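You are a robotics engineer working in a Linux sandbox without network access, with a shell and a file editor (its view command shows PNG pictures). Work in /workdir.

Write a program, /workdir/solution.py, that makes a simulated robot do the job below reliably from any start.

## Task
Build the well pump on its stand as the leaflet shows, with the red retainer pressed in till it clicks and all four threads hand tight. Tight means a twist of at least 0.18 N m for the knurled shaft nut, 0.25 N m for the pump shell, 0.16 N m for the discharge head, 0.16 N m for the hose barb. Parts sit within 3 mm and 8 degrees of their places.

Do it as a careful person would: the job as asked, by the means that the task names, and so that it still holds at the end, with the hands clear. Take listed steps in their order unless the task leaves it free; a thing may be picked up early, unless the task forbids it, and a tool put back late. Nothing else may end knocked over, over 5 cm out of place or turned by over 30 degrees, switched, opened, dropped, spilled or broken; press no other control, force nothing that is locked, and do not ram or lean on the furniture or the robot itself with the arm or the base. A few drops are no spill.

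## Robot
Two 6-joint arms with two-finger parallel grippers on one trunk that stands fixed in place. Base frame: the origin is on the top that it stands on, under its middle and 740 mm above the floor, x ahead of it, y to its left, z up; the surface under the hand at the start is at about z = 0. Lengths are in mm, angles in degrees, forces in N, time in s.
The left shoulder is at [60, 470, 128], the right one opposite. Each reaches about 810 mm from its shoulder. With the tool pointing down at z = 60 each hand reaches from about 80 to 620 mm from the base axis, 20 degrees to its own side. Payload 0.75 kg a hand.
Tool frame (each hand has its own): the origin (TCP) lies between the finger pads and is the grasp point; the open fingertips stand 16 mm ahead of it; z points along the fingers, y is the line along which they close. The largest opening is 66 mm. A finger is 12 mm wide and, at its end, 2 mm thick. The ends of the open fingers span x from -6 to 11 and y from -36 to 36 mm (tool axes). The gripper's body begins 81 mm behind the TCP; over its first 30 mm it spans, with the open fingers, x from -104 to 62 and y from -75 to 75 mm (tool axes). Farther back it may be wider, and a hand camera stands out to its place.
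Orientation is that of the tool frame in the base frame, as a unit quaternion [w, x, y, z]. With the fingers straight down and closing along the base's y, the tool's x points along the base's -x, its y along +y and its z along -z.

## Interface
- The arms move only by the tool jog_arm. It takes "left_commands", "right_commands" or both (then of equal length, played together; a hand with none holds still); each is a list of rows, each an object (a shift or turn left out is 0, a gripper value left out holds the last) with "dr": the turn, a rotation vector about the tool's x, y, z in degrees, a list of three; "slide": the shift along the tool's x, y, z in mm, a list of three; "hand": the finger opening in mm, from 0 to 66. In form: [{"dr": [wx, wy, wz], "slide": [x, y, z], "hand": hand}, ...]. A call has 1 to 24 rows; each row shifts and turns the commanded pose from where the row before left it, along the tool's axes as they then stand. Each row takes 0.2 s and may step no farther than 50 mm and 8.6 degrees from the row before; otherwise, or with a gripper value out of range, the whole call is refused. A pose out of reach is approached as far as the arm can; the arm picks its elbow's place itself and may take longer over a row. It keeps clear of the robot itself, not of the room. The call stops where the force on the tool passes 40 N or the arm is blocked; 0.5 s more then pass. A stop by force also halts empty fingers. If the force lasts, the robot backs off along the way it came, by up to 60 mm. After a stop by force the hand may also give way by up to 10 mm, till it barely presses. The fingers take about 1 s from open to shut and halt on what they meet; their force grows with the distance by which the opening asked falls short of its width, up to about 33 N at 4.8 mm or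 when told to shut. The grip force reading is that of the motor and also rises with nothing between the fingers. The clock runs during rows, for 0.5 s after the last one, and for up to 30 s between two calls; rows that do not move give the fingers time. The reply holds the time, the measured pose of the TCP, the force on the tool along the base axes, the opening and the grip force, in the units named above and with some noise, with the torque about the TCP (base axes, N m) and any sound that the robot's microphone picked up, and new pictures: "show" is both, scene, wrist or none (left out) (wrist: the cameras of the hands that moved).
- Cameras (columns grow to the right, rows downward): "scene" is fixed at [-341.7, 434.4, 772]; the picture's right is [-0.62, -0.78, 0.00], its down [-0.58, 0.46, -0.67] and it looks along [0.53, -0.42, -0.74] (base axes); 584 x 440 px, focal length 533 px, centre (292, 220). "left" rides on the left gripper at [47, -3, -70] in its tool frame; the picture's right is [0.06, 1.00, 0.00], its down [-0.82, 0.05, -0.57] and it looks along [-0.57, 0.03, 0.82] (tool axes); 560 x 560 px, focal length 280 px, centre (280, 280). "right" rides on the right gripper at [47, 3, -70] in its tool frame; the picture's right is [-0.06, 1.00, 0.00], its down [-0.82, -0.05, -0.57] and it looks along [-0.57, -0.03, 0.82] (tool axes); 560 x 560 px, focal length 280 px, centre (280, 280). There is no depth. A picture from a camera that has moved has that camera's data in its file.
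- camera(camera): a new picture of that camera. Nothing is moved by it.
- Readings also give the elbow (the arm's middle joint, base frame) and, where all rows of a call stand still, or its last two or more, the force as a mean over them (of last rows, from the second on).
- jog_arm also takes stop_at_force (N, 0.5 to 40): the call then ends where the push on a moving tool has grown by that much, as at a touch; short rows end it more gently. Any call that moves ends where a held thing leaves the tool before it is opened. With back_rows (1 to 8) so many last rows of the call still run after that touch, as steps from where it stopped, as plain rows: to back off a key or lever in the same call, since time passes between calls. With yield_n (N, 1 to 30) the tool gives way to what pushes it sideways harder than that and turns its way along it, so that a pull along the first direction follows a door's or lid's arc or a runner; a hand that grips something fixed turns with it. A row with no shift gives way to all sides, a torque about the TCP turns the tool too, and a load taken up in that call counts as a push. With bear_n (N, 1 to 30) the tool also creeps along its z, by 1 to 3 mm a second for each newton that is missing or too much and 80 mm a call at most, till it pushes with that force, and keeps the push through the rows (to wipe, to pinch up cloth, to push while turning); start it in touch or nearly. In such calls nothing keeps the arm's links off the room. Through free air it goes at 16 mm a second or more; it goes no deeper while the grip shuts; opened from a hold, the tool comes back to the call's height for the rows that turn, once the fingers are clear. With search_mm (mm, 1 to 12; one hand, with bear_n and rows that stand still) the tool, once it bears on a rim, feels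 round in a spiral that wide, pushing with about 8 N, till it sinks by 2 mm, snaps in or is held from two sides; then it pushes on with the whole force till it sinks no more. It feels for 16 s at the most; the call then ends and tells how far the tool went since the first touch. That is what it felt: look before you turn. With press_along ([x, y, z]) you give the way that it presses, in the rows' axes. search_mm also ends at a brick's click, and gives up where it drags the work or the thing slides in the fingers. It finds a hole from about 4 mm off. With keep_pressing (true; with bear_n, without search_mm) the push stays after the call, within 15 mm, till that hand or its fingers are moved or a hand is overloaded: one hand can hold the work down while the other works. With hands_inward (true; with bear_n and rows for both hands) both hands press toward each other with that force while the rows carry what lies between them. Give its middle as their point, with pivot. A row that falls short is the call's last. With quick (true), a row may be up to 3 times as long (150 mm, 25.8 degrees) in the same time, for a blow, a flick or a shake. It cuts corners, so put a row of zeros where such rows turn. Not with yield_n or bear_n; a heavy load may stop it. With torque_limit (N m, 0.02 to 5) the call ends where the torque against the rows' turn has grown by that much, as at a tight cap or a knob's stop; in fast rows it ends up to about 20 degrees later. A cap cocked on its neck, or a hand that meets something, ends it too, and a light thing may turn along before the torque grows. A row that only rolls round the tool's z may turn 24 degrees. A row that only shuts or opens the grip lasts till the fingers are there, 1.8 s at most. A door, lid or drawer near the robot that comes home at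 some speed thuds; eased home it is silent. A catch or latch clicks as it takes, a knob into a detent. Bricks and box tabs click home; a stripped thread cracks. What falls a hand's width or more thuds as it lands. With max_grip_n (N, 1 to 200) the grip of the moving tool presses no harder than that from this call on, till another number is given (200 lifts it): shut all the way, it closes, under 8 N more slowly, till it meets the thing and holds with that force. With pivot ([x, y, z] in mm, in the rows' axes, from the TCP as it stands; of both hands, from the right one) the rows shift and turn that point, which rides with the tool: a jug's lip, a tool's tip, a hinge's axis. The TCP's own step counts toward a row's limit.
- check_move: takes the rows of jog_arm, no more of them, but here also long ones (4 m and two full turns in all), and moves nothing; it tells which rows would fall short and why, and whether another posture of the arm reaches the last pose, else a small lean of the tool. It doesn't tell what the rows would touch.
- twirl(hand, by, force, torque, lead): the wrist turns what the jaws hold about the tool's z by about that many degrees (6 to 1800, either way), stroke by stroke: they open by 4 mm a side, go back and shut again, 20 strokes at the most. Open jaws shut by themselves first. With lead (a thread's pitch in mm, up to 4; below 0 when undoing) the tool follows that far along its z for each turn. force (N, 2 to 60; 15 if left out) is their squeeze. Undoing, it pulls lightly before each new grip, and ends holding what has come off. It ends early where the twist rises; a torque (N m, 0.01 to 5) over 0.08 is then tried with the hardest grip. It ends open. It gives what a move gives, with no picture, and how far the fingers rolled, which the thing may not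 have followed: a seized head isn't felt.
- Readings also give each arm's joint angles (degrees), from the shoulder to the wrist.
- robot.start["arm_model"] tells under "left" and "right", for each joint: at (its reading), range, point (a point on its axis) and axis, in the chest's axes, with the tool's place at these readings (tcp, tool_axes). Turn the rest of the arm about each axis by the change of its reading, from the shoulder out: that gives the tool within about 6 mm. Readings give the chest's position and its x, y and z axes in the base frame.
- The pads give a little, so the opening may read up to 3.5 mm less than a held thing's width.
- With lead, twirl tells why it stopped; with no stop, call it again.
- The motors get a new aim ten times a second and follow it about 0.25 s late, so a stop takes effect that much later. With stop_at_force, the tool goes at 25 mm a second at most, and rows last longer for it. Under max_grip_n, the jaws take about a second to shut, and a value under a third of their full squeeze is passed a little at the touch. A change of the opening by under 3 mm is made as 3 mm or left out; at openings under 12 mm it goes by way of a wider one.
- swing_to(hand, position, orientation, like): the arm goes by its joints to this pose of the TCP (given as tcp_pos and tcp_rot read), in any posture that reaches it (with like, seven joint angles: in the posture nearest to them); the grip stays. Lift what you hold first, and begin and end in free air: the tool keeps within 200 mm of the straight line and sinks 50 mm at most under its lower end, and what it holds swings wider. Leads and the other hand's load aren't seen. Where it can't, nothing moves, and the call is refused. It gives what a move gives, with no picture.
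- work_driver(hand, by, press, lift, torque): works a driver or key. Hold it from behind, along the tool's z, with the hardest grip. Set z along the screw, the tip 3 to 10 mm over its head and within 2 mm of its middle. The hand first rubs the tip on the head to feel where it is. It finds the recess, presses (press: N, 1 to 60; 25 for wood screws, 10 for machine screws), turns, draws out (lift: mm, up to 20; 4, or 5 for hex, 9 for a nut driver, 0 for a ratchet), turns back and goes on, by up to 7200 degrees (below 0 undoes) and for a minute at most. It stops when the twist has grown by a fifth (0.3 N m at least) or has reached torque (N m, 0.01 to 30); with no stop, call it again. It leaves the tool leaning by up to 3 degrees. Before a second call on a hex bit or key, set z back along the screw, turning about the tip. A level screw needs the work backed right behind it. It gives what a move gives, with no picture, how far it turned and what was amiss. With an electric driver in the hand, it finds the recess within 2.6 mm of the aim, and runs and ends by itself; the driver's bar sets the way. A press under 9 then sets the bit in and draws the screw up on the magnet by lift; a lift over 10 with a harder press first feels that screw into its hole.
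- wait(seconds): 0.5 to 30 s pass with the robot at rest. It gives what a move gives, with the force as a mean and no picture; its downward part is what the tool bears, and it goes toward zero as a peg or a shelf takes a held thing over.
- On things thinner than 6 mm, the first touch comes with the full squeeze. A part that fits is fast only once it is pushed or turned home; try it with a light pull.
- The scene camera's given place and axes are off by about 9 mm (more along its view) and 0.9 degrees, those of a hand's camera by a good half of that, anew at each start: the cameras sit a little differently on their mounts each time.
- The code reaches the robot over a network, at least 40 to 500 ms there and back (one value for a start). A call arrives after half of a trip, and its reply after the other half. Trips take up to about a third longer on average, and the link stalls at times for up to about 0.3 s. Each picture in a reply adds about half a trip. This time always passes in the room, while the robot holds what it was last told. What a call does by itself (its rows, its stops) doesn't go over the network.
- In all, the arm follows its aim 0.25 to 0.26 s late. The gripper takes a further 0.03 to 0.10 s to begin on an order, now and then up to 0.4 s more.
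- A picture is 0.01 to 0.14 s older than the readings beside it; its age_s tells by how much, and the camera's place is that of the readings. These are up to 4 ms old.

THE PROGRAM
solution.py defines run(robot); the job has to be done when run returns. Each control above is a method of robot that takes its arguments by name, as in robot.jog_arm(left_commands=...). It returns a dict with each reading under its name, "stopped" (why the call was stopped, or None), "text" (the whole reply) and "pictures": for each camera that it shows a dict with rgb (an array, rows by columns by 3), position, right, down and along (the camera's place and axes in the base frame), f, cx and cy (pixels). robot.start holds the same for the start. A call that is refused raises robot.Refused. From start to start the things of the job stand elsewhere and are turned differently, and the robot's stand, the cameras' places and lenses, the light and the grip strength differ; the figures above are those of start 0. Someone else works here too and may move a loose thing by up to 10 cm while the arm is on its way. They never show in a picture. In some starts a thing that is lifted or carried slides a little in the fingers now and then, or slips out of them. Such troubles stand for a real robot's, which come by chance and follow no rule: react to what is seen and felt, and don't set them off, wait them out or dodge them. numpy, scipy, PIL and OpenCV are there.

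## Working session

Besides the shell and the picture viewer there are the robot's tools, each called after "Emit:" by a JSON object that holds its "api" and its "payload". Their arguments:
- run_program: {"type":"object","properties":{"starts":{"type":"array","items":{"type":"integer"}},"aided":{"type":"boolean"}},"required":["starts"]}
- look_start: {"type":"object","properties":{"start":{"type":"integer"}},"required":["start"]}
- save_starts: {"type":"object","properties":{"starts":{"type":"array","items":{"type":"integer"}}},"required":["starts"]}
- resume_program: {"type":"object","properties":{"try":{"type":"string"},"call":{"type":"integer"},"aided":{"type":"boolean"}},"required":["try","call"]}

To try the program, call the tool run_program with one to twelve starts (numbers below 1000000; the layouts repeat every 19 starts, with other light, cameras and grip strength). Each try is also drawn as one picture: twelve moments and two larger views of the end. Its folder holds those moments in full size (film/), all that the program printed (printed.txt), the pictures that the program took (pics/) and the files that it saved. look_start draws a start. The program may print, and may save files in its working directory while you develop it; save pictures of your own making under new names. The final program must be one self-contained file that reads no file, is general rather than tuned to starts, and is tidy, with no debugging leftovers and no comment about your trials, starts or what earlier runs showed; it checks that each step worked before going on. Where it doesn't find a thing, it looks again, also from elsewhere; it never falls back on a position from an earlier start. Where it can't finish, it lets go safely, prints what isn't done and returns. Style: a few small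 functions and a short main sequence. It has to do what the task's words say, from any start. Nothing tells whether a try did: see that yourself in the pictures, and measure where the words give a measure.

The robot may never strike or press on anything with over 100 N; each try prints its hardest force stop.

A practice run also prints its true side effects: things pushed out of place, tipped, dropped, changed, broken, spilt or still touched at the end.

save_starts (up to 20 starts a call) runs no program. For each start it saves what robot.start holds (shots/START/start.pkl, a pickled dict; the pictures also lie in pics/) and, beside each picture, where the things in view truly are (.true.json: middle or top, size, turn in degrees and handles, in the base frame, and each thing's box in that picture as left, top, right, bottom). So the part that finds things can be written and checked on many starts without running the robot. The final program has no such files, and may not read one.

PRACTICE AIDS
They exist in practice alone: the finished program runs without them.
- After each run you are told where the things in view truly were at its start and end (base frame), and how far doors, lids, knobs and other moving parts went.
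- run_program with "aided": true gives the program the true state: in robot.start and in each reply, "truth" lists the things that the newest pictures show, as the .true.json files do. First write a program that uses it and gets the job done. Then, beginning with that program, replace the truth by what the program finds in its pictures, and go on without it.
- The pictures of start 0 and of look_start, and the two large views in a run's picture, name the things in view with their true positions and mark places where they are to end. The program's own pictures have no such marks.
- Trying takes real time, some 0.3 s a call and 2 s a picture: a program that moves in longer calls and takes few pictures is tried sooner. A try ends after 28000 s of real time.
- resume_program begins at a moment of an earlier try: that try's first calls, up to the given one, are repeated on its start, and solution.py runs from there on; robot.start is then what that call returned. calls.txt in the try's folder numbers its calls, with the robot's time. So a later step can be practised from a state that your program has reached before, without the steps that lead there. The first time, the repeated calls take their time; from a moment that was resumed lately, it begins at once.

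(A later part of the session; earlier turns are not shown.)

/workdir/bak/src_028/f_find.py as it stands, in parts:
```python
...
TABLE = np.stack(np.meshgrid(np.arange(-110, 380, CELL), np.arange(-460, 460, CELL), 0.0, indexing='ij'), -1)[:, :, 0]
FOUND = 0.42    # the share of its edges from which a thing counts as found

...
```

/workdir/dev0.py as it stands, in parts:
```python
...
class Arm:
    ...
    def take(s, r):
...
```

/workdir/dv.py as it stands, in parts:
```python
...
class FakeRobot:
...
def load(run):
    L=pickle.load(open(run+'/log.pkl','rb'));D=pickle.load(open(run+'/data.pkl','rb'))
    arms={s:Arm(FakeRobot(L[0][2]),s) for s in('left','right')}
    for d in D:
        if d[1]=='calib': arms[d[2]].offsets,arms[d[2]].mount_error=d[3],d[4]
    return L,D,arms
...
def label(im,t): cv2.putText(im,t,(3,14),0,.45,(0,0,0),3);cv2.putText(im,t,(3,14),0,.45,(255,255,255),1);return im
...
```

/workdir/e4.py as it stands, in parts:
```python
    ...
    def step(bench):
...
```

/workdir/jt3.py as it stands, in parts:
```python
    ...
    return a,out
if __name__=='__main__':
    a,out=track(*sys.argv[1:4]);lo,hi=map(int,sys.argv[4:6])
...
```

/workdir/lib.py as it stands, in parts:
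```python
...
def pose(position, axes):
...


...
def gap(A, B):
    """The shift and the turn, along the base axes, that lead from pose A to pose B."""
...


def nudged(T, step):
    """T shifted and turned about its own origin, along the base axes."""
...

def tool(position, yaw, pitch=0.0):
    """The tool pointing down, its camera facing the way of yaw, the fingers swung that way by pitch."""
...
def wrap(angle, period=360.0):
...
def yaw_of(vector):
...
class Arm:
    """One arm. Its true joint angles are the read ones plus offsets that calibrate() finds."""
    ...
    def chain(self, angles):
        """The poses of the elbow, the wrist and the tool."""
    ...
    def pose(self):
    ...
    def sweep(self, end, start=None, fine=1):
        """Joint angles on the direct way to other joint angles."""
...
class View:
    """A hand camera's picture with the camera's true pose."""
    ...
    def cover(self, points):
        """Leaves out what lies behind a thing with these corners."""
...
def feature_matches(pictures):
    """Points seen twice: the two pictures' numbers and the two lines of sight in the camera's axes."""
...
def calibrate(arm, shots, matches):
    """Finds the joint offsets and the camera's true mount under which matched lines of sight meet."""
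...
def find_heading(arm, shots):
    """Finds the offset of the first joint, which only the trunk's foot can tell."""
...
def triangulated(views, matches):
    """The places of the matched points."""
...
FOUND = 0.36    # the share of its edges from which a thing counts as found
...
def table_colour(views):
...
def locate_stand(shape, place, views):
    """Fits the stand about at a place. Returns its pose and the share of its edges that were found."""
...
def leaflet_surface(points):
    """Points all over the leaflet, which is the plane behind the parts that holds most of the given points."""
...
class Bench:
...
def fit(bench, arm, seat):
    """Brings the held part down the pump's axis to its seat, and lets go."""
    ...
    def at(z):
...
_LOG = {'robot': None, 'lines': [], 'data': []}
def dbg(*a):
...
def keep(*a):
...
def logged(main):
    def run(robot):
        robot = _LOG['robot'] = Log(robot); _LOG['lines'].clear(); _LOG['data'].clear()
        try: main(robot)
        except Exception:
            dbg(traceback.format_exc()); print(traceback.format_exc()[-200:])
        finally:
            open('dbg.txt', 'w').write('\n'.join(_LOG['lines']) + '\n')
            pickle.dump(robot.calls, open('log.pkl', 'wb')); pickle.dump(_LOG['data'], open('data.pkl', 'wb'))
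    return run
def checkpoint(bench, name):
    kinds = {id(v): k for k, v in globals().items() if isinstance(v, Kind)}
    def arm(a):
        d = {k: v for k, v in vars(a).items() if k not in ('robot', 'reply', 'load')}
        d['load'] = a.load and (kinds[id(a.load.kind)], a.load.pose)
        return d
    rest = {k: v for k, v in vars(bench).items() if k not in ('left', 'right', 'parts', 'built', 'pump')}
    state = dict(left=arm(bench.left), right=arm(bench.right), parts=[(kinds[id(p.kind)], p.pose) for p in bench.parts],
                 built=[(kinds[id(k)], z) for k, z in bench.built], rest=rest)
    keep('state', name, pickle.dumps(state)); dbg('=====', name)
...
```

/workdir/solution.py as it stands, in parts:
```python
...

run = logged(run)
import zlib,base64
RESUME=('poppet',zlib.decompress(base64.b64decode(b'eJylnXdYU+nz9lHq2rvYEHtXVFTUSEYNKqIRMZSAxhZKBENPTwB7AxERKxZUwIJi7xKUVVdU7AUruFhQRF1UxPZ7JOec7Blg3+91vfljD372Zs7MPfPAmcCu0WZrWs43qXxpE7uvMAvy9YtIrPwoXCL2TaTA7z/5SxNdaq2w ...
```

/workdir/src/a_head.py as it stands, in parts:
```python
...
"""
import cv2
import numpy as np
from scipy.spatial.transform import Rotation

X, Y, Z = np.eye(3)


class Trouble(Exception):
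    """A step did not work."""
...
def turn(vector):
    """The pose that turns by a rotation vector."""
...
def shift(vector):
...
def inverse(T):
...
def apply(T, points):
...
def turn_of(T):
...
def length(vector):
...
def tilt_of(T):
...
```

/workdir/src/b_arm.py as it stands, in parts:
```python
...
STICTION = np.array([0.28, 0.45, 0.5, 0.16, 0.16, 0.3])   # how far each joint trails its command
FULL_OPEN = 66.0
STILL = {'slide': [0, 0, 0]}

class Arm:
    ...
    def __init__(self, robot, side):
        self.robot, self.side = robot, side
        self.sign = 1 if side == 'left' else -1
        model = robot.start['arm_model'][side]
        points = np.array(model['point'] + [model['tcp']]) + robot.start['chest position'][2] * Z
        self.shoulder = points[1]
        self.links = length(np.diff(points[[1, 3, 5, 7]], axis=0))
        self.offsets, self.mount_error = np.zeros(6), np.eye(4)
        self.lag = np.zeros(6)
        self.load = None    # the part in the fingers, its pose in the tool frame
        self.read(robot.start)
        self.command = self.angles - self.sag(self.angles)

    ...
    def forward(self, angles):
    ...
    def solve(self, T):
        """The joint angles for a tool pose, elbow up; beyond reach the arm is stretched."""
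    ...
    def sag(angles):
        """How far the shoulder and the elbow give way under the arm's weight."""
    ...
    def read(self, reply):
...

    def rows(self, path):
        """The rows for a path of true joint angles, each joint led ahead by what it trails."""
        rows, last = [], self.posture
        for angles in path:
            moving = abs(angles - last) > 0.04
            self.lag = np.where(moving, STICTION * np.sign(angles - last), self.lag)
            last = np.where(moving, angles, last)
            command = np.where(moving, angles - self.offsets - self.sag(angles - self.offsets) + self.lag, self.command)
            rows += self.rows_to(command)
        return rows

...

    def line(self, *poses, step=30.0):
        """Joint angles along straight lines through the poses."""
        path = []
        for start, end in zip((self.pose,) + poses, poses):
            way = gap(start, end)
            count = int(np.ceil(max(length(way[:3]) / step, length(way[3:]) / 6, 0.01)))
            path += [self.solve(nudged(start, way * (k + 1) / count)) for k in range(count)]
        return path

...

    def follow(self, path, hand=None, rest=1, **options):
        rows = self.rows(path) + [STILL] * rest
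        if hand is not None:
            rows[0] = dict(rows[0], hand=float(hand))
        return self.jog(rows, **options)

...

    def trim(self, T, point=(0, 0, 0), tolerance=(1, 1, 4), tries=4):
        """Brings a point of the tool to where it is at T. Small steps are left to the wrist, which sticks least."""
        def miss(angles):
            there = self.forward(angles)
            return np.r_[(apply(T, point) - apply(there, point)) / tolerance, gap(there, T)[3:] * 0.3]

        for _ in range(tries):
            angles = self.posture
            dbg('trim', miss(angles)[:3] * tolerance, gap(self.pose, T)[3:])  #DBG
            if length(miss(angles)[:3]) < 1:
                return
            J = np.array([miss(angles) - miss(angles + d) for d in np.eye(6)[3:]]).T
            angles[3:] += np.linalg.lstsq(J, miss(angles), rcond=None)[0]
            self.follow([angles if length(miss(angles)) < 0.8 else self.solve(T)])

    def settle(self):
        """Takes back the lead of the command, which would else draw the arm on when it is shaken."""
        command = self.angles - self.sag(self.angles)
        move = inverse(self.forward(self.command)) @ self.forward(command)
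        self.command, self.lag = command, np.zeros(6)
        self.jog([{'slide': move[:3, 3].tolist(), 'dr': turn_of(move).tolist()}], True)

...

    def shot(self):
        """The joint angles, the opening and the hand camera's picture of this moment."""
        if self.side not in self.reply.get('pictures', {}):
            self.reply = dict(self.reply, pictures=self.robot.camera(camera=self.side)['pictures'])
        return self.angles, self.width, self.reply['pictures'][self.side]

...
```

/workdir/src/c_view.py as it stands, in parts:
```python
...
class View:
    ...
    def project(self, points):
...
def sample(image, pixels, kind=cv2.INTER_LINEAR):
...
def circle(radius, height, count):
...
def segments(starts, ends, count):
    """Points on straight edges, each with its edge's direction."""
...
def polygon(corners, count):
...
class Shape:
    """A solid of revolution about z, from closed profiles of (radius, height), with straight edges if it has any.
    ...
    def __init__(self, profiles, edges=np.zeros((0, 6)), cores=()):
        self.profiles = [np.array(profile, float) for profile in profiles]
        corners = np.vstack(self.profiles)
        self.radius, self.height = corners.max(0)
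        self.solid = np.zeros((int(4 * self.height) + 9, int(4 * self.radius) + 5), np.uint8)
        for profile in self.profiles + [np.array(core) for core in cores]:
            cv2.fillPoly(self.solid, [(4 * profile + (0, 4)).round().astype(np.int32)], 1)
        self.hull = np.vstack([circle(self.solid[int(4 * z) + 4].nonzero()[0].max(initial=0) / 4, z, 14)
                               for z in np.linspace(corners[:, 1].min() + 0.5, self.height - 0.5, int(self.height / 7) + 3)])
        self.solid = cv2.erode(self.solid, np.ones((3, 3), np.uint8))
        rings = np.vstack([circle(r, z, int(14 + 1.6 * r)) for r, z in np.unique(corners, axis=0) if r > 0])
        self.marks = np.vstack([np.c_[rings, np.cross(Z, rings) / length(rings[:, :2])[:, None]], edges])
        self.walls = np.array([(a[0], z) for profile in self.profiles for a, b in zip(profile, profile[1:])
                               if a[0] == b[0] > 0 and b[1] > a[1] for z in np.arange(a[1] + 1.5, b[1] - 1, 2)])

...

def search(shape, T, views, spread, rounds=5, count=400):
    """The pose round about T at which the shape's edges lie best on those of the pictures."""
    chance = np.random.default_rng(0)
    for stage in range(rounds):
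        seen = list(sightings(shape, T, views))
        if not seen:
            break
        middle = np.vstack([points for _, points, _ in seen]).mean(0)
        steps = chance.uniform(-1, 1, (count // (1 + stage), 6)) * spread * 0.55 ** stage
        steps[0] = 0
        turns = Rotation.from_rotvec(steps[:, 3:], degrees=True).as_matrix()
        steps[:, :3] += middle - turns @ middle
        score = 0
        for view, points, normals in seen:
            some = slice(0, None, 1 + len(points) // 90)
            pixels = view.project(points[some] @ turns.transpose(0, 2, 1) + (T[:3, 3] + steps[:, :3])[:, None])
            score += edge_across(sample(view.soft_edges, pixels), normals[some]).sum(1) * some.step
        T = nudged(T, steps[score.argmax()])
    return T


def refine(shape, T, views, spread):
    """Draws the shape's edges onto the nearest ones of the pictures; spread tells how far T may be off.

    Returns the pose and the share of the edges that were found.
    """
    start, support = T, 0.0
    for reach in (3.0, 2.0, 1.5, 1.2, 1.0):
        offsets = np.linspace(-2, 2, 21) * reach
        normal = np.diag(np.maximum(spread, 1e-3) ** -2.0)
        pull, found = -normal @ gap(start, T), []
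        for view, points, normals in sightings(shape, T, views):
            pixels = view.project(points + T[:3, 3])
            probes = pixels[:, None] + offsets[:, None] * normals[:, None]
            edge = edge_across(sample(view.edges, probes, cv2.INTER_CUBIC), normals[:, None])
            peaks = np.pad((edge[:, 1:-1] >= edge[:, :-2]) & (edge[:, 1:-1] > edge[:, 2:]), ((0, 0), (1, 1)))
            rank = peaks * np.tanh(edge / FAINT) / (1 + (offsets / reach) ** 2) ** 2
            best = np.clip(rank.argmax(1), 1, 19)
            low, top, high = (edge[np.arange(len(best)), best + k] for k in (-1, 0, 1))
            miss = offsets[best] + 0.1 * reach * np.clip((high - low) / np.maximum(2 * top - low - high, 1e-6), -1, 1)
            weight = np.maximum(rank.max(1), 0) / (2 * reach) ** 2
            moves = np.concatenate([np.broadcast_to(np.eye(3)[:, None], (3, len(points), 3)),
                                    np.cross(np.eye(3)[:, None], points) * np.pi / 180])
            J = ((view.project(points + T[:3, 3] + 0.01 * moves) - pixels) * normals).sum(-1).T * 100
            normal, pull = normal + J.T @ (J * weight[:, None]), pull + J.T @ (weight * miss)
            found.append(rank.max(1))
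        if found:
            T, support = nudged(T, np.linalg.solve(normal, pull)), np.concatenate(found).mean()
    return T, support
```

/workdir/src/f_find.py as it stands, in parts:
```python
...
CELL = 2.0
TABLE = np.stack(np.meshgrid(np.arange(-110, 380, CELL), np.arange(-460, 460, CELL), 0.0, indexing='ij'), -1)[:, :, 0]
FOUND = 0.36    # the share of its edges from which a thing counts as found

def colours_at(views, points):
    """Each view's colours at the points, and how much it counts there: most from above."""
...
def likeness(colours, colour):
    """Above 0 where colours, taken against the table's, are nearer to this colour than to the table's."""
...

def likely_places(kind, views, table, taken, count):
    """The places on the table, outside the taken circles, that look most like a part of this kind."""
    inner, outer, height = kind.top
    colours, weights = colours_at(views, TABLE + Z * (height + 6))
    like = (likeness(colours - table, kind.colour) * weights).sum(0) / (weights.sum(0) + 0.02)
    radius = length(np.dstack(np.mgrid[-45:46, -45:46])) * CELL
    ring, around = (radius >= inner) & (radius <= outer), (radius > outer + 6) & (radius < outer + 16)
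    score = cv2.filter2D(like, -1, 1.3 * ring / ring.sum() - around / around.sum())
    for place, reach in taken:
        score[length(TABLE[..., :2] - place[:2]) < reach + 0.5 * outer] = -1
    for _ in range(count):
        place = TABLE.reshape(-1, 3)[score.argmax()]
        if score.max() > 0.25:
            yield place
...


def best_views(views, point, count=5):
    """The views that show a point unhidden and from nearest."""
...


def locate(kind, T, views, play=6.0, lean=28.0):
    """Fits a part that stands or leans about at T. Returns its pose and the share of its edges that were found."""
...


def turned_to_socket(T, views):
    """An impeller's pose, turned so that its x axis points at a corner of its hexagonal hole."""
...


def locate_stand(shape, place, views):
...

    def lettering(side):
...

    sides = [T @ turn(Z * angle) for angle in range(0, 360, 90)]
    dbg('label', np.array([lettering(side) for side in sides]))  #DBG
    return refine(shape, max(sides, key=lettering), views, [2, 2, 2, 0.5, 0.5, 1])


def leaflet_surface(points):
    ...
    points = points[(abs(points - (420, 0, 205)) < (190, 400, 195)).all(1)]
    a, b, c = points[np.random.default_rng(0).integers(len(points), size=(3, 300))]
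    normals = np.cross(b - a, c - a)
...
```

```bash
cd /workdir && python - <<'E'
s=open('src/a_head.py').read()
s=s.replace("X, Y, Z = np.eye(3)\n","X, Y, Z = np.eye(3)\nCHANCE = np.random.default_rng(0)\n")
s=s.replace("import cv2\n","from collections import Counter\nfrom functools import cache\n\nimport cv2\n")
open('src/a_head.py','w').write(s)

s=open('src/b_arm.py').read()
s=s.replace('''FULL_OPEN = 66.0
''','''STIFFNESS = np.array([0.75, 4.6, 3.96, 0.17, 0.65, 0.17])   # N m per degree
PADS = np.array([3, 0, 11.0])   # where the fingers hold a thing, tool frame
FULL_OPEN = 66.0
''')
s=s.replace("        self.lag = np.zeros(6)\n        self.load = None    # the part in the fingers, its pose in the tool frame\n",
"        self.lag, self.push = np.zeros((2, 6))  # the command's lead for friction and for pressing\n        self.load = None    # the part in the fingers, its pose in the tool frame\n        self.heard = ''\n")
a=s.index("    def rows(self, path):");b=s.index("    def line(")
s=s[:a]+'''    def give(self, angles):
        """For each newton that the fingers press down with: how far each joint gives way, and how far they do."""
        heights = [apply(self.forward(angles + step), PADS)[2] for step in np.vstack([np.zeros(6), 0.1 * np.eye(6)])]
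        drop = (heights[0] - np.array(heights[1:])) / 0.1
        joints = np.degrees(drop) / 1000 / STIFFNESS
        return joints, joints @ drop

    def rows(self, path, force=0.0):
        """The rows for a path of true joint angles, each joint led ahead by what it trails and gives way."""
        rows, last = [], self.posture
        for angles in path:
            moving = abs(angles - last) > 0.04
            self.lag = np.where(moving, STICTION * np.sign(angles - last), self.lag)
            last = np.where(moving, angles, last)
            aim = np.where(moving, angles - self.offsets - self.sag(angles) + self.lag, self.command - self.push)
            self.push = force * self.give(angles)[0] if force else np.zeros(6)
            rows += self.rows_to(aim + self.push)
        return rows

    def rows_to(self, command):
        """The row that leads the command to these angles, or several where one would be too long."""
        move = inverse(self.forward(self.command)) @ self.forward(command)
        if length(move[:3, 3]) > 49 or length(turn_of(move)) > 8.4:
            return self.rows_to((self.command + command) / 2) + self.rows_to(command)
        self.command = command
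        return [{'slide': move[:3, 3].tolist(), 'dr': turn_of(move).tolist()}]

    def jog(self, rows, look=False, **options):
        """Plays rows. Returns False if they were cut short."""
        for first in range(0, len(rows), 24):
            show = 'wrist' if look and first + 24 >= len(rows) else 'none'
            reply = self.robot.jog_arm(**{self.side + '_commands': rows[first:first + 24]}, show=show, **options)
            self.read(reply)
            self.heard += str(reply.get('sound') or '')
            if reply.get('sound'): dbg('SOUND', reply['sound'])  #DBG
            if reply['stopped'] or 'out of reach' in reply['text']:
                dbg('CUT', self.side, [l for l in reply['text'].split('\\n') if 'stopped' in l or 'reach' in l])  #DBG
                self.command, (self.lag, self.push) = self.angles, np.zeros((2, 6))
                if self.load and 'left the tool' in (reply['stopped'] or ''):
                    raise Trouble('the %s slipped out of the fingers' % self.load.kind.name)
                return False
        return True

'''+s[b:]
a=s.index("    def follow(");b=s.index("    def trim(")
s=s[:a]+'''    def follow(self, path, hand=None, look=False):
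        """Moves through free air, and learns from where the joints come to rest how far they are off their command."""
        before, rows = self.angles, self.rows(path) + [STILL] * (1 + look)
        if hand is not None:
            rows[0] = dict(rows[0], hand=float(hand))
        if not self.jog(rows, look):
            raise Trouble('the %s arm was held up' % self.side)
        moved = self.angles - before
        slid = (moved * np.sign(self.lag) > 0.15) | (abs(moved) > 2)
        self.command = np.where(slid, self.angles - self.sag(self.angles) + self.lag, self.command)

    def go(self, *poses, step=30.0, **options):
        self.follow(self.line(*poses, step=step), **options)

    def feel(self, T, force=0.0, step=3.0, **options):
        """Moves slowly to a pose while the fingers may touch something, or press down on it with a force."""
        return self.jog(self.rows(self.line(T, step=step), force) + [STILL] * 2, **options)

'''+s[b:]
a=s.index("    def settle(");b=s.index("    def shot(")
s=s[:a]+'''    def settle(self, force=0.0):
        """Lets the arm rest where it is, pressing down with this force and no more."""
        self.lag, self.push = np.zeros(6), force * self.give(self.angles)[0]
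        steps = np.linspace(self.command, self.angles - self.sag(self.angles) + self.push, 4)[1:]
        self.jog([row for command in steps for row in self.rows_to(command)] + [STILL])

    def roll(self, angle, sink=0.0, **options):
        """Turns the last joint alone, while the tool goes ahead by sink. Returns False if that was cut short."""
        count = int(abs(angle) / 23.5) + 1
        self.command = self.solve(self.forward(self.command) @ shift(Z * sink) @ turn(Z * angle))
        return self.jog([{'dr': [0, 0, angle / count], 'slide': [0, 0, sink / count]}] * count + [STILL] * 2, **options)

    def grip(self, opening, force=200):
        self.jog([{'hand': float(opening)}, STILL], max_grip_n=force)

    @property
    def twist(self):
        """The torque with which the tool turns clockwise, seen from above."""
        return self.reply[self.side + '_ft_torque'][2]

'''+s[b:]
open('src/b_arm.py','w').write(s)

s=open('src/c_view.py').read()
s=s.replace('''        self.solid = np.zeros((int(4 * self.height) + 9, int(4 * self.radius) + 5), np.uint8)
        for profile in self.profiles + [np.array(core) for core in cores]:
            cv2.fillPoly(self.solid, [(4 * profile + (0, 4)).round().astype(np.int32)], 1)
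        self.hull = np.vstack([circle(self.solid[int(4 * z) + 4].nonzero()[0].max(initial=0) / 4, z, 14)
                               for z in np.linspace(corners[:, 1].min() + 0.5, self.height - 0.5, int(self.height / 7) + 3)])
''','''        self.solid = np.zeros((int(4 * self.height) + 9, 4 * 52), np.uint8)
        for profile in self.profiles + [np.array(core) for core in cores]:
            cv2.fillPoly(self.solid, [(4 * profile + (0, 4)).round().astype(np.int32)], 1)
        levels = np.linspace(corners[:, 1].min() + 0.5, self.height - 0.5, int(self.height / 7) + 3)
        self.hull = np.vstack([circle(self.solid[int(4 * z) + 4].nonzero()[0].max(initial=0) / 4, z, 14) for z in levels])
''')
s=s.replace('''    """The pose round about T at which the shape's edges lie best on those of the pictures."""
    chance = np.random.default_rng(0)
''','''    """The pose, within spread of T along and about its own axes, at which the shape's edges fit the pictures best."""
''')
s=s.replace("steps = chance.uniform(-1, 1, (count // (1 + stage), 6)) * spread * 0.55 ** stage\n","steps = (CHANCE.uniform(-1, 1, (count // (1 + stage), 6)) * spread * 0.55 ** stage) @ own_axes(T).T\n")
s=s.replace('def search(shape','''def own_axes(T):
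    return np.kron(np.eye(2), T[:3, :3])


def search(shape''')
s=s.replace("normal = np.diag(np.maximum(spread, 1e-3) ** -2.0)","normal = own_axes(start) * np.maximum(spread, 1e-3) ** -2.0 @ own_axes(start).T")
s+='''

def measure(shape, T, views, play, lean):
    """Fits a round shape that is most likely close to T, but may be off by as much as play and lean."""
    close = refine(shape, search(shape, T, views, [3, 3, 2, 3, 3, 0]), views, [1.5, 1.5, 1, 2, 2, 0])
    wide = search(shape, T, views, [play, play, play, lean, lean, 0], rounds=6, count=4000)
    wide = refine(shape, wide, views, [2, 2, 2, 4, 4, 0])
    return wide if wide[1] > close[1] + 0.04 else close
'''
open('src/c_view.py','w').write(s)

s=open('src/d_calib.py').read()
s=s.replace("> 150\n\n\n\n","> 150\n\n\n")
open('src/d_calib.py','w').write(s)
E
cat > src/e_parts.py <<'E'


# ---------------------------------------------------------------- the parts and the leaflet

def tube(bore, radius, top, foot=0):
    return [(bore, foot), (radius, foot), (radius, top), (bore, top)]


def hexagon(flats, height):
    return circle(flats / 3 ** 0.5, height, 6)


class Kind:
    """A kind of part: its shape, how it looks from above, and where it is gripped.

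    top is a ring on its upper side (inner radius, outer radius, height), colour that ring's against the table's;
    waist is the diameter and the height at which the fingers take it; side is the side on which it is laid out.
    """

    def __init__(self, name, side, profiles, top, colour, waist):
        self.name, self.side, self.shape = name, side, Shape(profiles)
        self.top, self.colour, self.waist = top, colour, waist


SCREEN = Kind('inlet screen', 'right', [tube(25, 28, 26)],
              top=(24, 29, 26), colour=(0.25, -0.22, -0.35), waist=(56, 18))
IMPELLER = Kind('impeller', 'left', [tube(13, 20, 8), tube(6.4, 9.4, 20, 2)],
                top=(12, 20, 8), colour=(0.3, -0.2, -0.23), waist=(19, 15.5))
DIFFUSER = Kind('diffuser', 'left', [[(22, 0), (24.5, 0), (24.5, 20), (21.7, 20), (21.7, 22.7), (10, 22.7),
                                      (10, 18.5), (22, 18.5)]],
                top=(8, 24, 22), colour=(-0.43, -0.24, -0.41), waist=(49, 10))
SLEEVE = Kind('bearing sleeve', 'left', [tube(4.4, 9.3, 12)],
              top=(0, 9, 12), colour=(-0.5, -0.22, -0.39), waist=(19, 8))
NUT = Kind('shaft nut', 'left', [tube(4.3, 14, 12)],
           top=(4, 14, 12), colour=(0.1, 0.0, 0.5), waist=(27, 7))
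SHELL = Kind('pump shell', 'right', [tube(25.3, 28, 156)],
             top=(24, 29, 156), colour=(0.35, -0.27, -0.39), waist=(56, 130))
HEAD = Kind('discharge head', 'right', [[(9, 0), (25, 0), (25, 10), (28.2, 10), (28.2, 28), (26, 30), (20, 30),
                                         (20, 41.7), (15.8, 41.7), (15.8, 22), (9, 22)]],
            top=(9, 28, 30), colour=(-0.25, -0.52, -0.85), waist=(56, 20))
POPPET = Kind('valve poppet', 'right', [[(0, 0), (6.8, 0), (6.8, 9.3), (14, 9.3), (14, 13.2), (5.7, 13.2),
                                         (5.7, 41.5), (0, 41.5)]],
              top=(0, 14, 13), colour=(0.3, -0.23, -0.33), waist=(12, 36))
RETAINER = Kind('retainer', 'right', [[(6.2, 0), (15.3, 0), (15.3, 6), (17.8, 6), (17.8, 14), (6.2, 14)]],
                top=(6, 18, 14), colour=(0.0, 0.85, -0.3), waist=(36, 11))
BARB = Kind('hose barb', 'right', [[(20, 0), (25.3, 0), (25.3, 24), (23.4, 26), (12, 26), (12, 58), (8.7, 58),
                                    (8.7, 22), (20, 22)]],
            top=(9, 25, 26), colour=(-0.2, 0.16, 0.58), waist=(50, 14))
STAND = Kind('stand', None, [[(0, 10), (28.5, 10), (28.5, 18), (24.5, 18), (24.5, 57), (21.7, 57), (21.7, 60), (0, 60)],
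                             tube(0, 4, 186, 158)],
             top=(30, 62, 10), colour=(-0.17, -0.8, -0.44), waist=None)
PLATE = np.array([[60, 60, 10], [-60, 60, 10], [-60, -60, 10], [60, -60, 10]])
TRUNK = Shape([[(0, 0), (50.3, 0), (50.3, 46.5), (46, 51.5), (0, 51.5)]], cores=[tube(0, 38, 51.5, 40)])


class Step:
    """A step of the leaflet. Heights are those of the part's foot over the table.

    gates: where the part meets something that it has little play on. tight: below this it takes a firm push.
    drop: how far above its seat it may be let go. thread: its length, its pitch and the twist that makes it tight.
    """

    def __init__(self, kind, seat, gates, tight=0, drop=0, thread=None):
        self.kind, self.seat, self.gates, self.tight, self.drop, self.thread = kind, seat, gates, tight, drop, thread
        self.rest = seat + (thread[0] if thread else 0)
        self.symmetry = 60 if kind is IMPELLER else 10


LEAFLET = [
    Step(SCREEN, 18, [186, 57], drop=25),
    *(step for rise in range(0, 100, 20) for step in (Step(IMPELLER, 60 + rise, [184, 156], tight=153),
                                                      Step(DIFFUSER, 57 + rise, [168, 62 + rise]))),
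    Step(SLEEVE, 160, [186]),
    Step(NUT, 172, [186], thread=(7, 1.25, 0.18)),
    Step(SHELL, 44, [157], thread=(6, 2, 0.25)),
    Step(HEAD, 190, [200], thread=(6, 2, 0.16)),
    Step(POPPET, 204, [223]),
    Step(RETAINER, 224, [246], tight=231),
    Step(BARB, 222, [234], thread=(6, 2, 0.16))]


class Part:
    def __init__(self, kind, pose):
        self.kind, self.pose = kind, pose

    def hull(self):
        return apply(self.pose, self.kind.shape.hull)


def pump_shape(steps):
    """The stand with these steps done. Its x axis points at the label and at a corner of the shaft."""
    profiles = [profile + (0, step.seat) for step in steps for profile in step.kind.shape.profiles]
    edges = np.vstack([polygon(PLATE, 40), segments(hexagon(11.8, 60), hexagon(11.8, 153), 25)])
    return Shape(STAND.shape.profiles + profiles, edges, cores=[tube(0, 5.9, 158, 58)])
E
python - <<'E'
s=open('/workdir/src/f_find.py').read()
a=s.index("def likely_places(");b=s.index("def best_views(")
s=s[:a]+'''def likely_poses(kind, views, table, taken, count, lying=False):
    """The poses on the table, outside the taken circles, at which the colours are most like a part of this kind."""
    (inner, outer, height), shape = kind.top, kind.shape
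    grid = np.dstack(np.mgrid[-50:51, -50:51]) * CELL
    if lying:
        height, turns = 1.5 * shape.radius, [turn(Z * yaw) for yaw in range(0, 180, 15)]
        attitudes = [T @ shift(Z * shape.radius) @ turn(Y * 90) @ shift(-Z * shape.height / 2) for T in turns]
        outside = [(abs(grid @ T[:2, :2]) - (shape.height / 2, 0.8 * shape.radius)).max(-1) for T in turns]
    else:
        attitudes, outside = [np.eye(4)], [np.where(length(grid) < inner, 1, length(grid) - outer)]
    colours, weights = colours_at(views, TABLE + Z * (height + 6))
    like = (likeness(colours - table, kind.colour) * weights).sum(0) / (weights.sum(0) + 0.02)
    masks = [(far <= 0, abs(far - 11) < 5) for far in outside]
    score = np.array([cv2.filter2D(like, -1, 1.3 * on / on.sum() - around / around.sum()) for on, around in masks])
    for place, reach in taken:
        score[:, length(TABLE[..., :2] - place[:2]) < reach + 0.5 * outer] = -1
    for _ in range(count):
        attitude, row, column = np.unravel_index(score.argmax(), score.shape)
        if score.max() > 0.25:
            yield shift(TABLE[row, column] + 6 * Z) @ attitudes[attitude]
        score[:, length(TABLE - TABLE[row, column]) < outer + 12] = -1


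def even_spots(views, table, middle):
    """Spots about a middle where a part can be set down, the evenest and nearest first."""
    colours, weights = colours_at(views, TABLE + 4 * Z)
    mosaic = ((colours - table) * weights[..., None]).sum(0) / (weights.sum(0)[..., None] + 1e-6)
    change = length(np.dstack(np.gradient(cv2.GaussianBlur(mosaic, (0, 0), 1.5), axis=(0, 1))))
    rough = cv2.dilate(change + (weights.sum(0) < 0.03), cv2.getStructuringElement(cv2.MORPH_ELLIPSE, (33, 33)))
    cost = (100 * rough + length(TABLE - middle) / 100)[::6, ::6].ravel()
    return TABLE[::6, ::6].reshape(-1, 3)[cost.argsort()[:300]]


'''+s[b:]
a=s.index("def locate(");b=s.index("def turned_to_socket(")
s=s[:a]+'''def locate(kind, T, views):
    """Fits a part that stands, leans or lies about at T. Returns its pose and the share of its edges that were found."""
    shape, lying = kind.shape, tilt_of(T) > 45
    views = best_views(views, apply(T, Z * (shape.height / 2 if lying else kind.top[2])))
    fits = []
    for tilt, count in ((0, 500), (28, 3000)):
        spread = [6, 6, 5 + shape.height / 8, 10 + tilt / 3, 10, 0] if lying else [6, 6, 5, tilt, tilt, 0]
        found = search(shape, T, views, spread, count=count + 3000 * lying)
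        fits.append(refine(shape, found, views, [2, 2, 2, spread[3] / 4, spread[4] / 4, 0]))
    return max(fits, key=lambda fit: fit[1] + 0.03 * (tilt_of(fit[0]) < 0.1))


def end_for_end(kind, T):
    return T @ shift(Z * kind.shape.height) @ turn(X * 180)


def turned_to_label(T, views):
    """The shell's pose, turned so that its z axis points at the end with the label."""
    def teal(pose):
        points = apply(pose, [circle(28, z, 48) for z in range(100, 140, 4)])
        outward = points - apply(pose, [[Z * z] for z in range(100, 140, 4)])
        return sum(((sample(view.colour, view.project(points))[..., 1] < -0.5) * sample(view.clear, view.project(points))
                    * (((view.eye - points) * outward).sum(-1) > 0)).sum() for view in views)

    dbg('label', teal(T), teal(end_for_end(SHELL, T)))  #DBG
    return max(T, end_for_end(SHELL, T), key=teal)


'''+s[b:]
s=s.replace("np.random.default_rng(0).integers","CHANCE.integers")
s=s.replace("    dbg('label', np.array([lettering(side) for side in sides]))  #DBG\n","")
s=s.replace("FOUND = 0.36","FOUND = 0.42")
open('/workdir/src/f_find.py','w').write(s)
E
grep -n "Depth\|yaw" runs/01[3-6]_start0/dbg.txt | cut -c1-200 | head -5; sed -n 1,30p runs/014_start0/dbg.txt | cut -c1-170; grep posture runs/019_start0/dbg.txt
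```

```text
runs/013_start0/dbg.txt:16:10 124s yaw 2 [ 0.24 0.79 150.84] [0.34 0.65 2.06] [0.2, 0.6, 3.6] [-0.08, -0.01, -0.06]
runs/013_start0/dbg.txt:17:11 126s yaw -2 [ 0.05 0.74 150.22] [ 0.34 0.46 -1.62] [0.4, -1.8, 5.3] [-0.02, -0.04, 0.04]
runs/013_start0/dbg.txt:18:12 127s yaw 2 [ -0.12 0.59 150.05] [0.23 0.61 2.13] [-0.5, 0.5, 4.4] [-0.1, -0.02, -0.08]
runs/013_start0/dbg.txt:19:13 128s yaw -2 [ 0.11 0.85 149.31] [ 0.55 0.62 -1.49] [-1.0, 1.4, 4.8] [-0.01, -0.08, 0.04]
runs/013_start0/dbg.txt:20:14 130s yaw 0 [ 0.19 0.74 149.18] [0.42 0.7 0.2 ] [1.0, -1.0, 3.2] [-0.13, -0.02, -0.08]
0 103s choose impeller [114.45 121. 9.77] 12.62 160 20
0 103s route 0
1 108s look impeller [ 0.05 -0.67 0.3 -0.46 0.17 -0. ] 0.60
2 110s look impeller [-0.47 -0.16 -0.71 0.45 0.27 -0. ] 0.58
2 110s trim [-1.16 -0.52 -1.27] [0.68 0.34 0.42]
3 111s trim [-1.07 1.35 -0.75] [ 0.08 -0.15 -0.19]
4 112s trim [ 0.37 -0.99 1.14] [ 0.03 -0.28 0.07]
5 113s trim [ 0.47 -1.19 1.43] [ 0.03 -0.29 0.07]
7 115s gripped 17.40 [-1.7 0.46 -0.76 -0.15 0.05 1.16]
8 116s route 11
9 120s load [-0.32 0.52 0.52 0.44 -0.1 -0.13] 0.59 17.40
9 120s stand [ 0.14 0.37 -0. 0. -0. -0.02] 0.62
10 122s trim [-0.13 -0.89 3.35] [-0.36 -0.22 -0.29]
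11 122s trim [ 0.86 1.42 -0.15] [ 0.03 -0.16 0.2 ]
12 124s trim [0. 0.87 2.7 ] [-0.31 0.37 0.2 ]
13 125s trim [-0.09 0.68 2.47] [-0.02 -0.31 -0.04]
14 126s trim [ 0.62 -2.03 3.29] [-0.84 -0.39 0.27]
15 127s trim [ 0.5 -0.27 2.79] [-0.31 -0.52 -0.02]
16 128s trim [-1.41 0.53 1.95] [-0.14 -0.06 0.07]
18 129s load [ 0.5 -0.22 -0.55 0.21 1.58 -0.06] 0.65 17.40
18 129s ===== over
19 131s step 2 [ 0.13 0.44 159.1 ] [-0.16 -1.65 0.04] [0.58, -3.49, 0.57] [0.04, 0.02, 0.04] 
20 132s step 2 [ -0.02 0.5 157.99] [-0.05 -1.62 0.01] [0.6, -3.48, 0.87] [0.06, -0.02, 0.01] 
21 133s step 2 [ 1.23 -1.28 155.83] [ 0. -2.16 -0.55] [-0.14, -1.1, -0.32] [-0.02, -0.05, -0.01] 
22 135s step 2 [ 1.07 -0.64 156.15] [ 0.07 -1.9 -0.45] [-0.18, -0.16, 0.08] [0.09, 0.02, 0.01] 
23 136s step 2 [ 0.74 0.13 154.76] [ 0.12 -1.65 -0.46] [0.46, -2.23, 1.15] [0.06, -0.02, 0.02] 
24 138s step 2 [ 0.85 -0.12 153.05] [ 0.15 -1.76 -0.47] [0.2, -2.13, 1.65] [0.07, 0.0, 0.0] 
25 139s step 2 [ 0.68 0.09 152.75] [ 0.22 -1.61 -0.55] [0.39, -1.17, 4.75] [0.07, 0.02, 0.04] 
26 140s step 2 [ 0.32 -0.02 152.17] [ 0.21 -1.49 -0.45] [-0.05, -0.93, 4.81] [0.13, 0.08, 0.02] 
27 142s step 2 [ 0.24 0.09 151.27] [ 0.21 -1.49 -0.46] [0.03, -0.38, 6.37] [0.18, 0.02, 0.03] 
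5 76s posture [ 80.86 1.61 106.18 -43.48 27.87 55.12]
17 110s posture [-79.48 16.23 84.75 20.14 36.31 -28.29]
42 160s posture [-66.77 15.93 90.69 -42.44 31.01 54.9 ]
60 196s posture [-79.68 17.41 83.02 18.67 37.67 -27.04]
81 242s posture [-79.78 16.65 84.73 20.02 37.17 -28.99]
```

```bash
cd /workdir && cat > src/g_plan.py <<'E'


# ---------------------------------------------------------------- room to move

GRIPPER = np.array([[[-30, -80, -115], [30, 80, -76]], [[25, -14, -125], [62, 14, -68]],
                    [[-110, -32, -150], [-30, 32, -84]], [[-42, -45, -240], [42, 45, -115]]])    # boxes, tool frame
GRIPPER_CORNERS = np.array([[box[i, 0], box[j, 1], box[k, 2]] for box in GRIPPER for i, j, k in np.ndindex(2, 2, 2)])
WALL = 498    # the left elbow meets a wall beyond this y


def slack(arm, angles):
    """How many degrees a posture is from a joint's end, the wrist's dead point, full stretch and the wall."""
    elbow = arm.chain(angles)[0]
    return min(168 - abs(angles[[0, 3, 5]]).max(), 75 - angles[1], angles[2] - 14, 158 - angles[2],
               angles[4] - 14, 120 - angles[4], (WALL - elbow[1, 3]) / 5)


def room(arm, angles, opening, points, load=None):
    """How far the arm and its load keep from the points and the table, beyond what each of its parts needs."""
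    elbow, wrist, T = arm.chain(angles)
    local = apply(inverse(T), points)
    local = local[length(local + 80 * Z) < 260]
    body = np.maximum(GRIPPER[:, 0] - local[:, None], local[:, None] - GRIPPER[:, 1]).max(2)
    back, aside = 15.5 - local[:, 2], abs(local[:, 1]) - opening / 2
    fingers = np.max([abs(local[:, 0] - 3) - 5 - 0.3 * back, -aside, aside - 2 - 0.42 * back, -back, back - 92], axis=0)
    forearm = apply(inverse(wrist), points)
    forearm[:, 2] -= np.clip(forearm[:, 2], -arm.links[1], 0)
    gaps = [body.min(initial=99) - 6, fingers.min(initial=99) - 2, length(forearm).min() - 48,
            apply(T, GRIPPER_CORNERS)[:, 2].min() - 16]
    if load:
        shape, held = load.kind.shape, apply(inverse(load.pose), local)
        outside = [length(held[:, :2]) - shape.radius, -held[:, 2], held[:, 2] - shape.height]
        gaps.append(np.max(outside, axis=0).min(initial=99))
    return min(gaps)


def route(arm, goal, points):
    """A way from where the arm is to a posture, clear of the points: the direct one, or one by way of others."""
    start = arm.posture
    tips = np.vstack([PADS + 5 * Z] + ([arm.load.hull()] if arm.load else []))

    def clear(angles):
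        return min(room(arm, angles, arm.width, points, arm.load), apply(arm.forward(angles), tips)[:, 2].min() - 8)

    ends = [(arm.forward(angles), clear(angles)) for angles in (start, goal)]
    least = min(slack(arm, start), slack(arm, goal), 0) - 0.5

    def passable(angles, margin):
        away = [length(gap(end, arm.forward(angles))) for end, _ in ends]
        needed = min(margin, *(there - 2 + margin / 150 * far for (_, there), far in zip(ends, away)))
        return slack(arm, angles) >= least and clear(angles) >= needed

    for margin in (22, 15, 9):
        for attempt in range(250):
            stops = [start]
            for share in np.sort(CHANCE.uniform(-0.1, 1.1, min(attempt, 1 + attempt % 2)).clip(0, 1)):
                step = np.r_[CHANCE.normal(0, 0.4, 2), CHANCE.uniform(0, 1), CHANCE.normal(0, 0.06, 3)]
                between = arm.forward(start + share * (goal - start))
                stops.append(arm.solve(nudged(between, step * min(40 + 4 * attempt, 260))))
            legs = list(zip(stops, stops[1:] + [goal]))
            if all(passable(angles, margin) for angles in stops[1:]):
                if all(passable(angles, margin) for a, b in legs for angles in arm.sweep(b, a, fine=2)):
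                    if attempt > 100 or margin < 22: dbg('route', margin, attempt)  #DBG
                    return [angles for a, b in legs for angles in arm.sweep(b, a) + [b]][:-1]
    raise Trouble('there is no free way for the %s arm' % arm.side)


def awkwardness(arm, poses, opening, points, load=None):
    """What it costs to stand in each of these poses; infinite where the arm cannot."""
    cost = 0
    for T in poses:
        angles = arm.solve(T)
        free = slack(arm, angles)
        space = room(arm, angles, opening, points, load) if free > 0 else -1
        if space < 0:
            return np.inf
        cost = max(cost, 12 / (2 + space) + 20 / (3 + free) + (abs(angles[3]) + abs(angles[5])) / 200)
    return cost
E
cat > src/h_bench.py <<'E'


# ---------------------------------------------------------------- the bench

# Views over the left half of the table (x, y, z, yaw, pitch); the right arm takes them mirrored.
TOUR = np.array([(200, 240, 250, 0, -10), (60, 185, 240, 0, -10), (110, 180, 222, -60, 0), (130, 180, 222, -135, -5),
                 (170, 130, 215, -115, 35), (190, 110, 215, -75, 20), (200, 120, 215, -35, 35), (220, 160, 215, 10, 10),
                 (180, 70, 225, -75, 35), (170, 230, 240, -45, -15)])
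ELSEWHERE = np.array([(260, 250, 235, -100, -15), (240, 300, 235, -20, 0), (60, 250, 235, -120, -10)])
PARKED = (200, 260, 250, -30, 0)


def viewpoint(arm, x, y, z, yaw, pitch):
    return tool([x, y * arm.sign, z], yaw * arm.sign, pitch)


def on_pump(arm, height, angle=0.0):
    return arm.stand @ shift(Z * height) @ turn(Z * angle)


def on_axis(arm, T):
    return length((inverse(arm.stand) @ T)[:2, 3]) < 15


class Bench:
    """What is known of the table: the loose parts, the stand, what is built on it, and the fixed things."""

    def __init__(self, robot):
        self.arms = [Arm(robot, 'right'), Arm(robot, 'left')]
        self.busy = self.arms[-1]    # the other arm is out of the way
        self.parts, self.done, self.pump = [], [], pump_shape([])
        self.fixed = np.vstack([circle(r, z, 24) for r, z in ((50, 8), (50, 28), (50, 47), (45, 68), (33, 88), (33, 108))]
                               + [circle(24, z, 10) - X * 0.3 * (z - 110) for z in range(125, 480, 20)]
                               + [circle(r, z, 30) + arm.shoulder * (1, 1, 0) for arm in self.arms
                                  for r, z in ((98, 15), (70, 45), (65, 75), (60, 110), (55, 145))])

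    @property
    def todo(self):
        return LEAFLET[len(self.done):]

    def missing(self):
        """The kinds of the parts that are still needed and whose places are not known."""
        return list((Counter(step.kind for step in self.todo) - Counter(part.kind for part in self.parts)).elements())

    def finish(self, step, part):
        self.parts.remove(part)
        self.done.append(step)
        self.pump = pump_shape(self.done)

    def obstacles(self, arm, without=None):
        """Points on everything that this arm has to keep clear of."""
        plate = np.mgrid[-60:61:20, -60:61:20, 10:11].reshape(3, -1).T
        return np.vstack([self.fixed, apply(arm.stand, np.vstack([self.pump.hull, plate]))]
                         + [part.hull() for part in self.parts if part is not without])

    def taken(self, arm):
        """The circles on the table where no further part can be."""
        return ([(np.zeros(3), 52), (arm.stand[:3, 3], 30)] + [(each.shoulder, 90) for each in self.arms]
                + [(apply(part.pose, Z * z), part.kind.shape.radius) for part in self.parts
                   for z in np.arange(10, part.kind.shape.height, 30)])

    def travel(self, arm, T, **options):
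        if arm is not self.busy:
            self.park()
            self.busy = arm
        arm.follow(route(arm, arm.solve(T), self.obstacles(arm)), **options)

    def park(self):
        self.travel(self.busy, viewpoint(self.busy, *PARKED))

    def shape_on_axis(self, step):
        """The shape of a step's part, as far as the pump lets it be seen."""
        cores = [profile - (0, step.rest) for profile in self.pump.profiles]
        return Shape(step.kind.shape.profiles, cores=cores)


def find_stand(bench, arm, views):
    for T in likely_poses(STAND, views, arm.table, [], 3):
        T, support = locate_stand(bench.pump, T[:3, 3] * (1, 1, 0), views)
        dbg('stand', T[:3, 3], yaw_of(T[:, 0]), support)  #DBG
        if support > FOUND:
            arm.stand = T
            return
    raise Trouble('the stand is not to be seen')


def look_at_stand(bench, arm, views):
    """Measures anew where the stand is, since it shifts a little as it is worked on."""
    T = search(bench.pump, arm.stand, views, [5, 5, 0, 0, 0, 4])
    T, support = refine(bench.pump, T, views, [2, 2, 0, 0, 0, 1])
    dbg('stand', gap(arm.stand, T)[[0, 1, 5]], support)  #DBG
    if support < FOUND:
        raise Trouble('the stand is not where it was')
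    change = T @ inverse(arm.stand)
    for each in bench.arms:
        each.stand = change @ each.stand


def find_parts(bench, arm, views, kinds):
    """Adds the missing parts of these kinds that the views show: first those that stand, then those that lie."""
    for lying in (False, True):
        for kind in dict.fromkeys(kind for kind in bench.missing() if kind in kinds):
            for T in likely_poses(kind, views, arm.table, bench.taken(arm), bench.missing().count(kind) + 4, lying):
                poses = [T, end_for_end(kind, T)] if lying else [T]
                T, support = max((locate(kind, each, views) for each in poses), key=lambda fit: fit[1])
                dbg('found' if support > FOUND else 'not', kind.name, T[:3, 3], tilt_of(T), support)  #DBG
                if support > FOUND:
                    if kind is IMPELLER:
                        T = turned_to_socket(T, best_views(views, T[:3, 3]))
                    bench.parts.append(Part(kind, turned_to_label(T, views) if kind is SHELL else T))
                if kind not in bench.missing():
                    break


def find_on_axis(bench, arm, views):
    """Adds the next part if it has come to rest on the pump."""
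    step = bench.todo[0]
    shape, views = bench.shape_on_axis(step), best_views(views, on_pump(arm, step.rest)[:3, 3])
    heights = np.arange(step.seat, max(step.gates) + 9, 10)
    T, support = max((measure(shape, on_pump(arm, z), views, 6, 15) for z in heights), key=lambda fit: fit[1])
    dbg('on axis', (inverse(arm.stand) @ T)[:3, 3], support)  #DBG
    if support > FOUND and (inverse(arm.stand) @ T)[2, 3] > step.seat - 4:
        bench.parts.append(Part(step.kind, turned_to_socket(T, views) if step.kind is IMPELLER else T))


def own_kinds(arm):
    return [step.kind for step in LEAFLET if step.kind.side == arm.side]


def survey(bench):
    """Each arm looks over its half of the table, calibrates itself, and finds the stand and the parts there."""
    for arm in bench.arms:
        arm.go(shift([-20, 0, 25]) @ arm.pose, viewpoint(arm, *PARKED))
    for arm in bench.arms:
        shots = []
        for _ in range(3):
            for place in TOUR:
                arm.follow(arm.sweep(arm.solve(viewpoint(arm, *place))), look=True)
                shots = shots[-15:] + [arm.shot()]
            matches = feature_matches([picture for _, _, picture in shots])
            if calibrate(arm, shots, matches) and find_heading(arm, shots):
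                break
        else:
            raise Trouble('the %s arm could not be calibrated' % arm.side)
        views = [View(arm, *shot) for shot in shots]
        arm.table = table_colour(views)
        arm.spots = even_spots(views, arm.table, np.array([200, 210 * arm.sign, 0]))
        bench.fixed = np.vstack([bench.fixed, leaflet_surface(triangulated(views, matches))])
        find_stand(bench, arm, views)
        find_parts(bench, arm, views, own_kinds(arm))
    for arm in bench.arms:
        if set(bench.missing()) & set(own_kinds(arm)):
            look_around(bench, arm)


def look_around(bench, arm):
    """Looks over the arm's half of the table again, from other places, and finds the things there anew."""
    views = []
    for place in np.vstack([TOUR[:-1], ELSEWHERE]):
        T = viewpoint(arm, *place + CHANCE.uniform(-1, 1, 5) * (20, 20, 0, 15, 5) + (0, 0, 10, 0, 0))
        if awkwardness(arm, [T], FULL_OPEN + 20, bench.obstacles(arm)) < 5:
            bench.travel(arm, T, hand=FULL_OPEN, look=True)
            views.append(arm.look())
    try:
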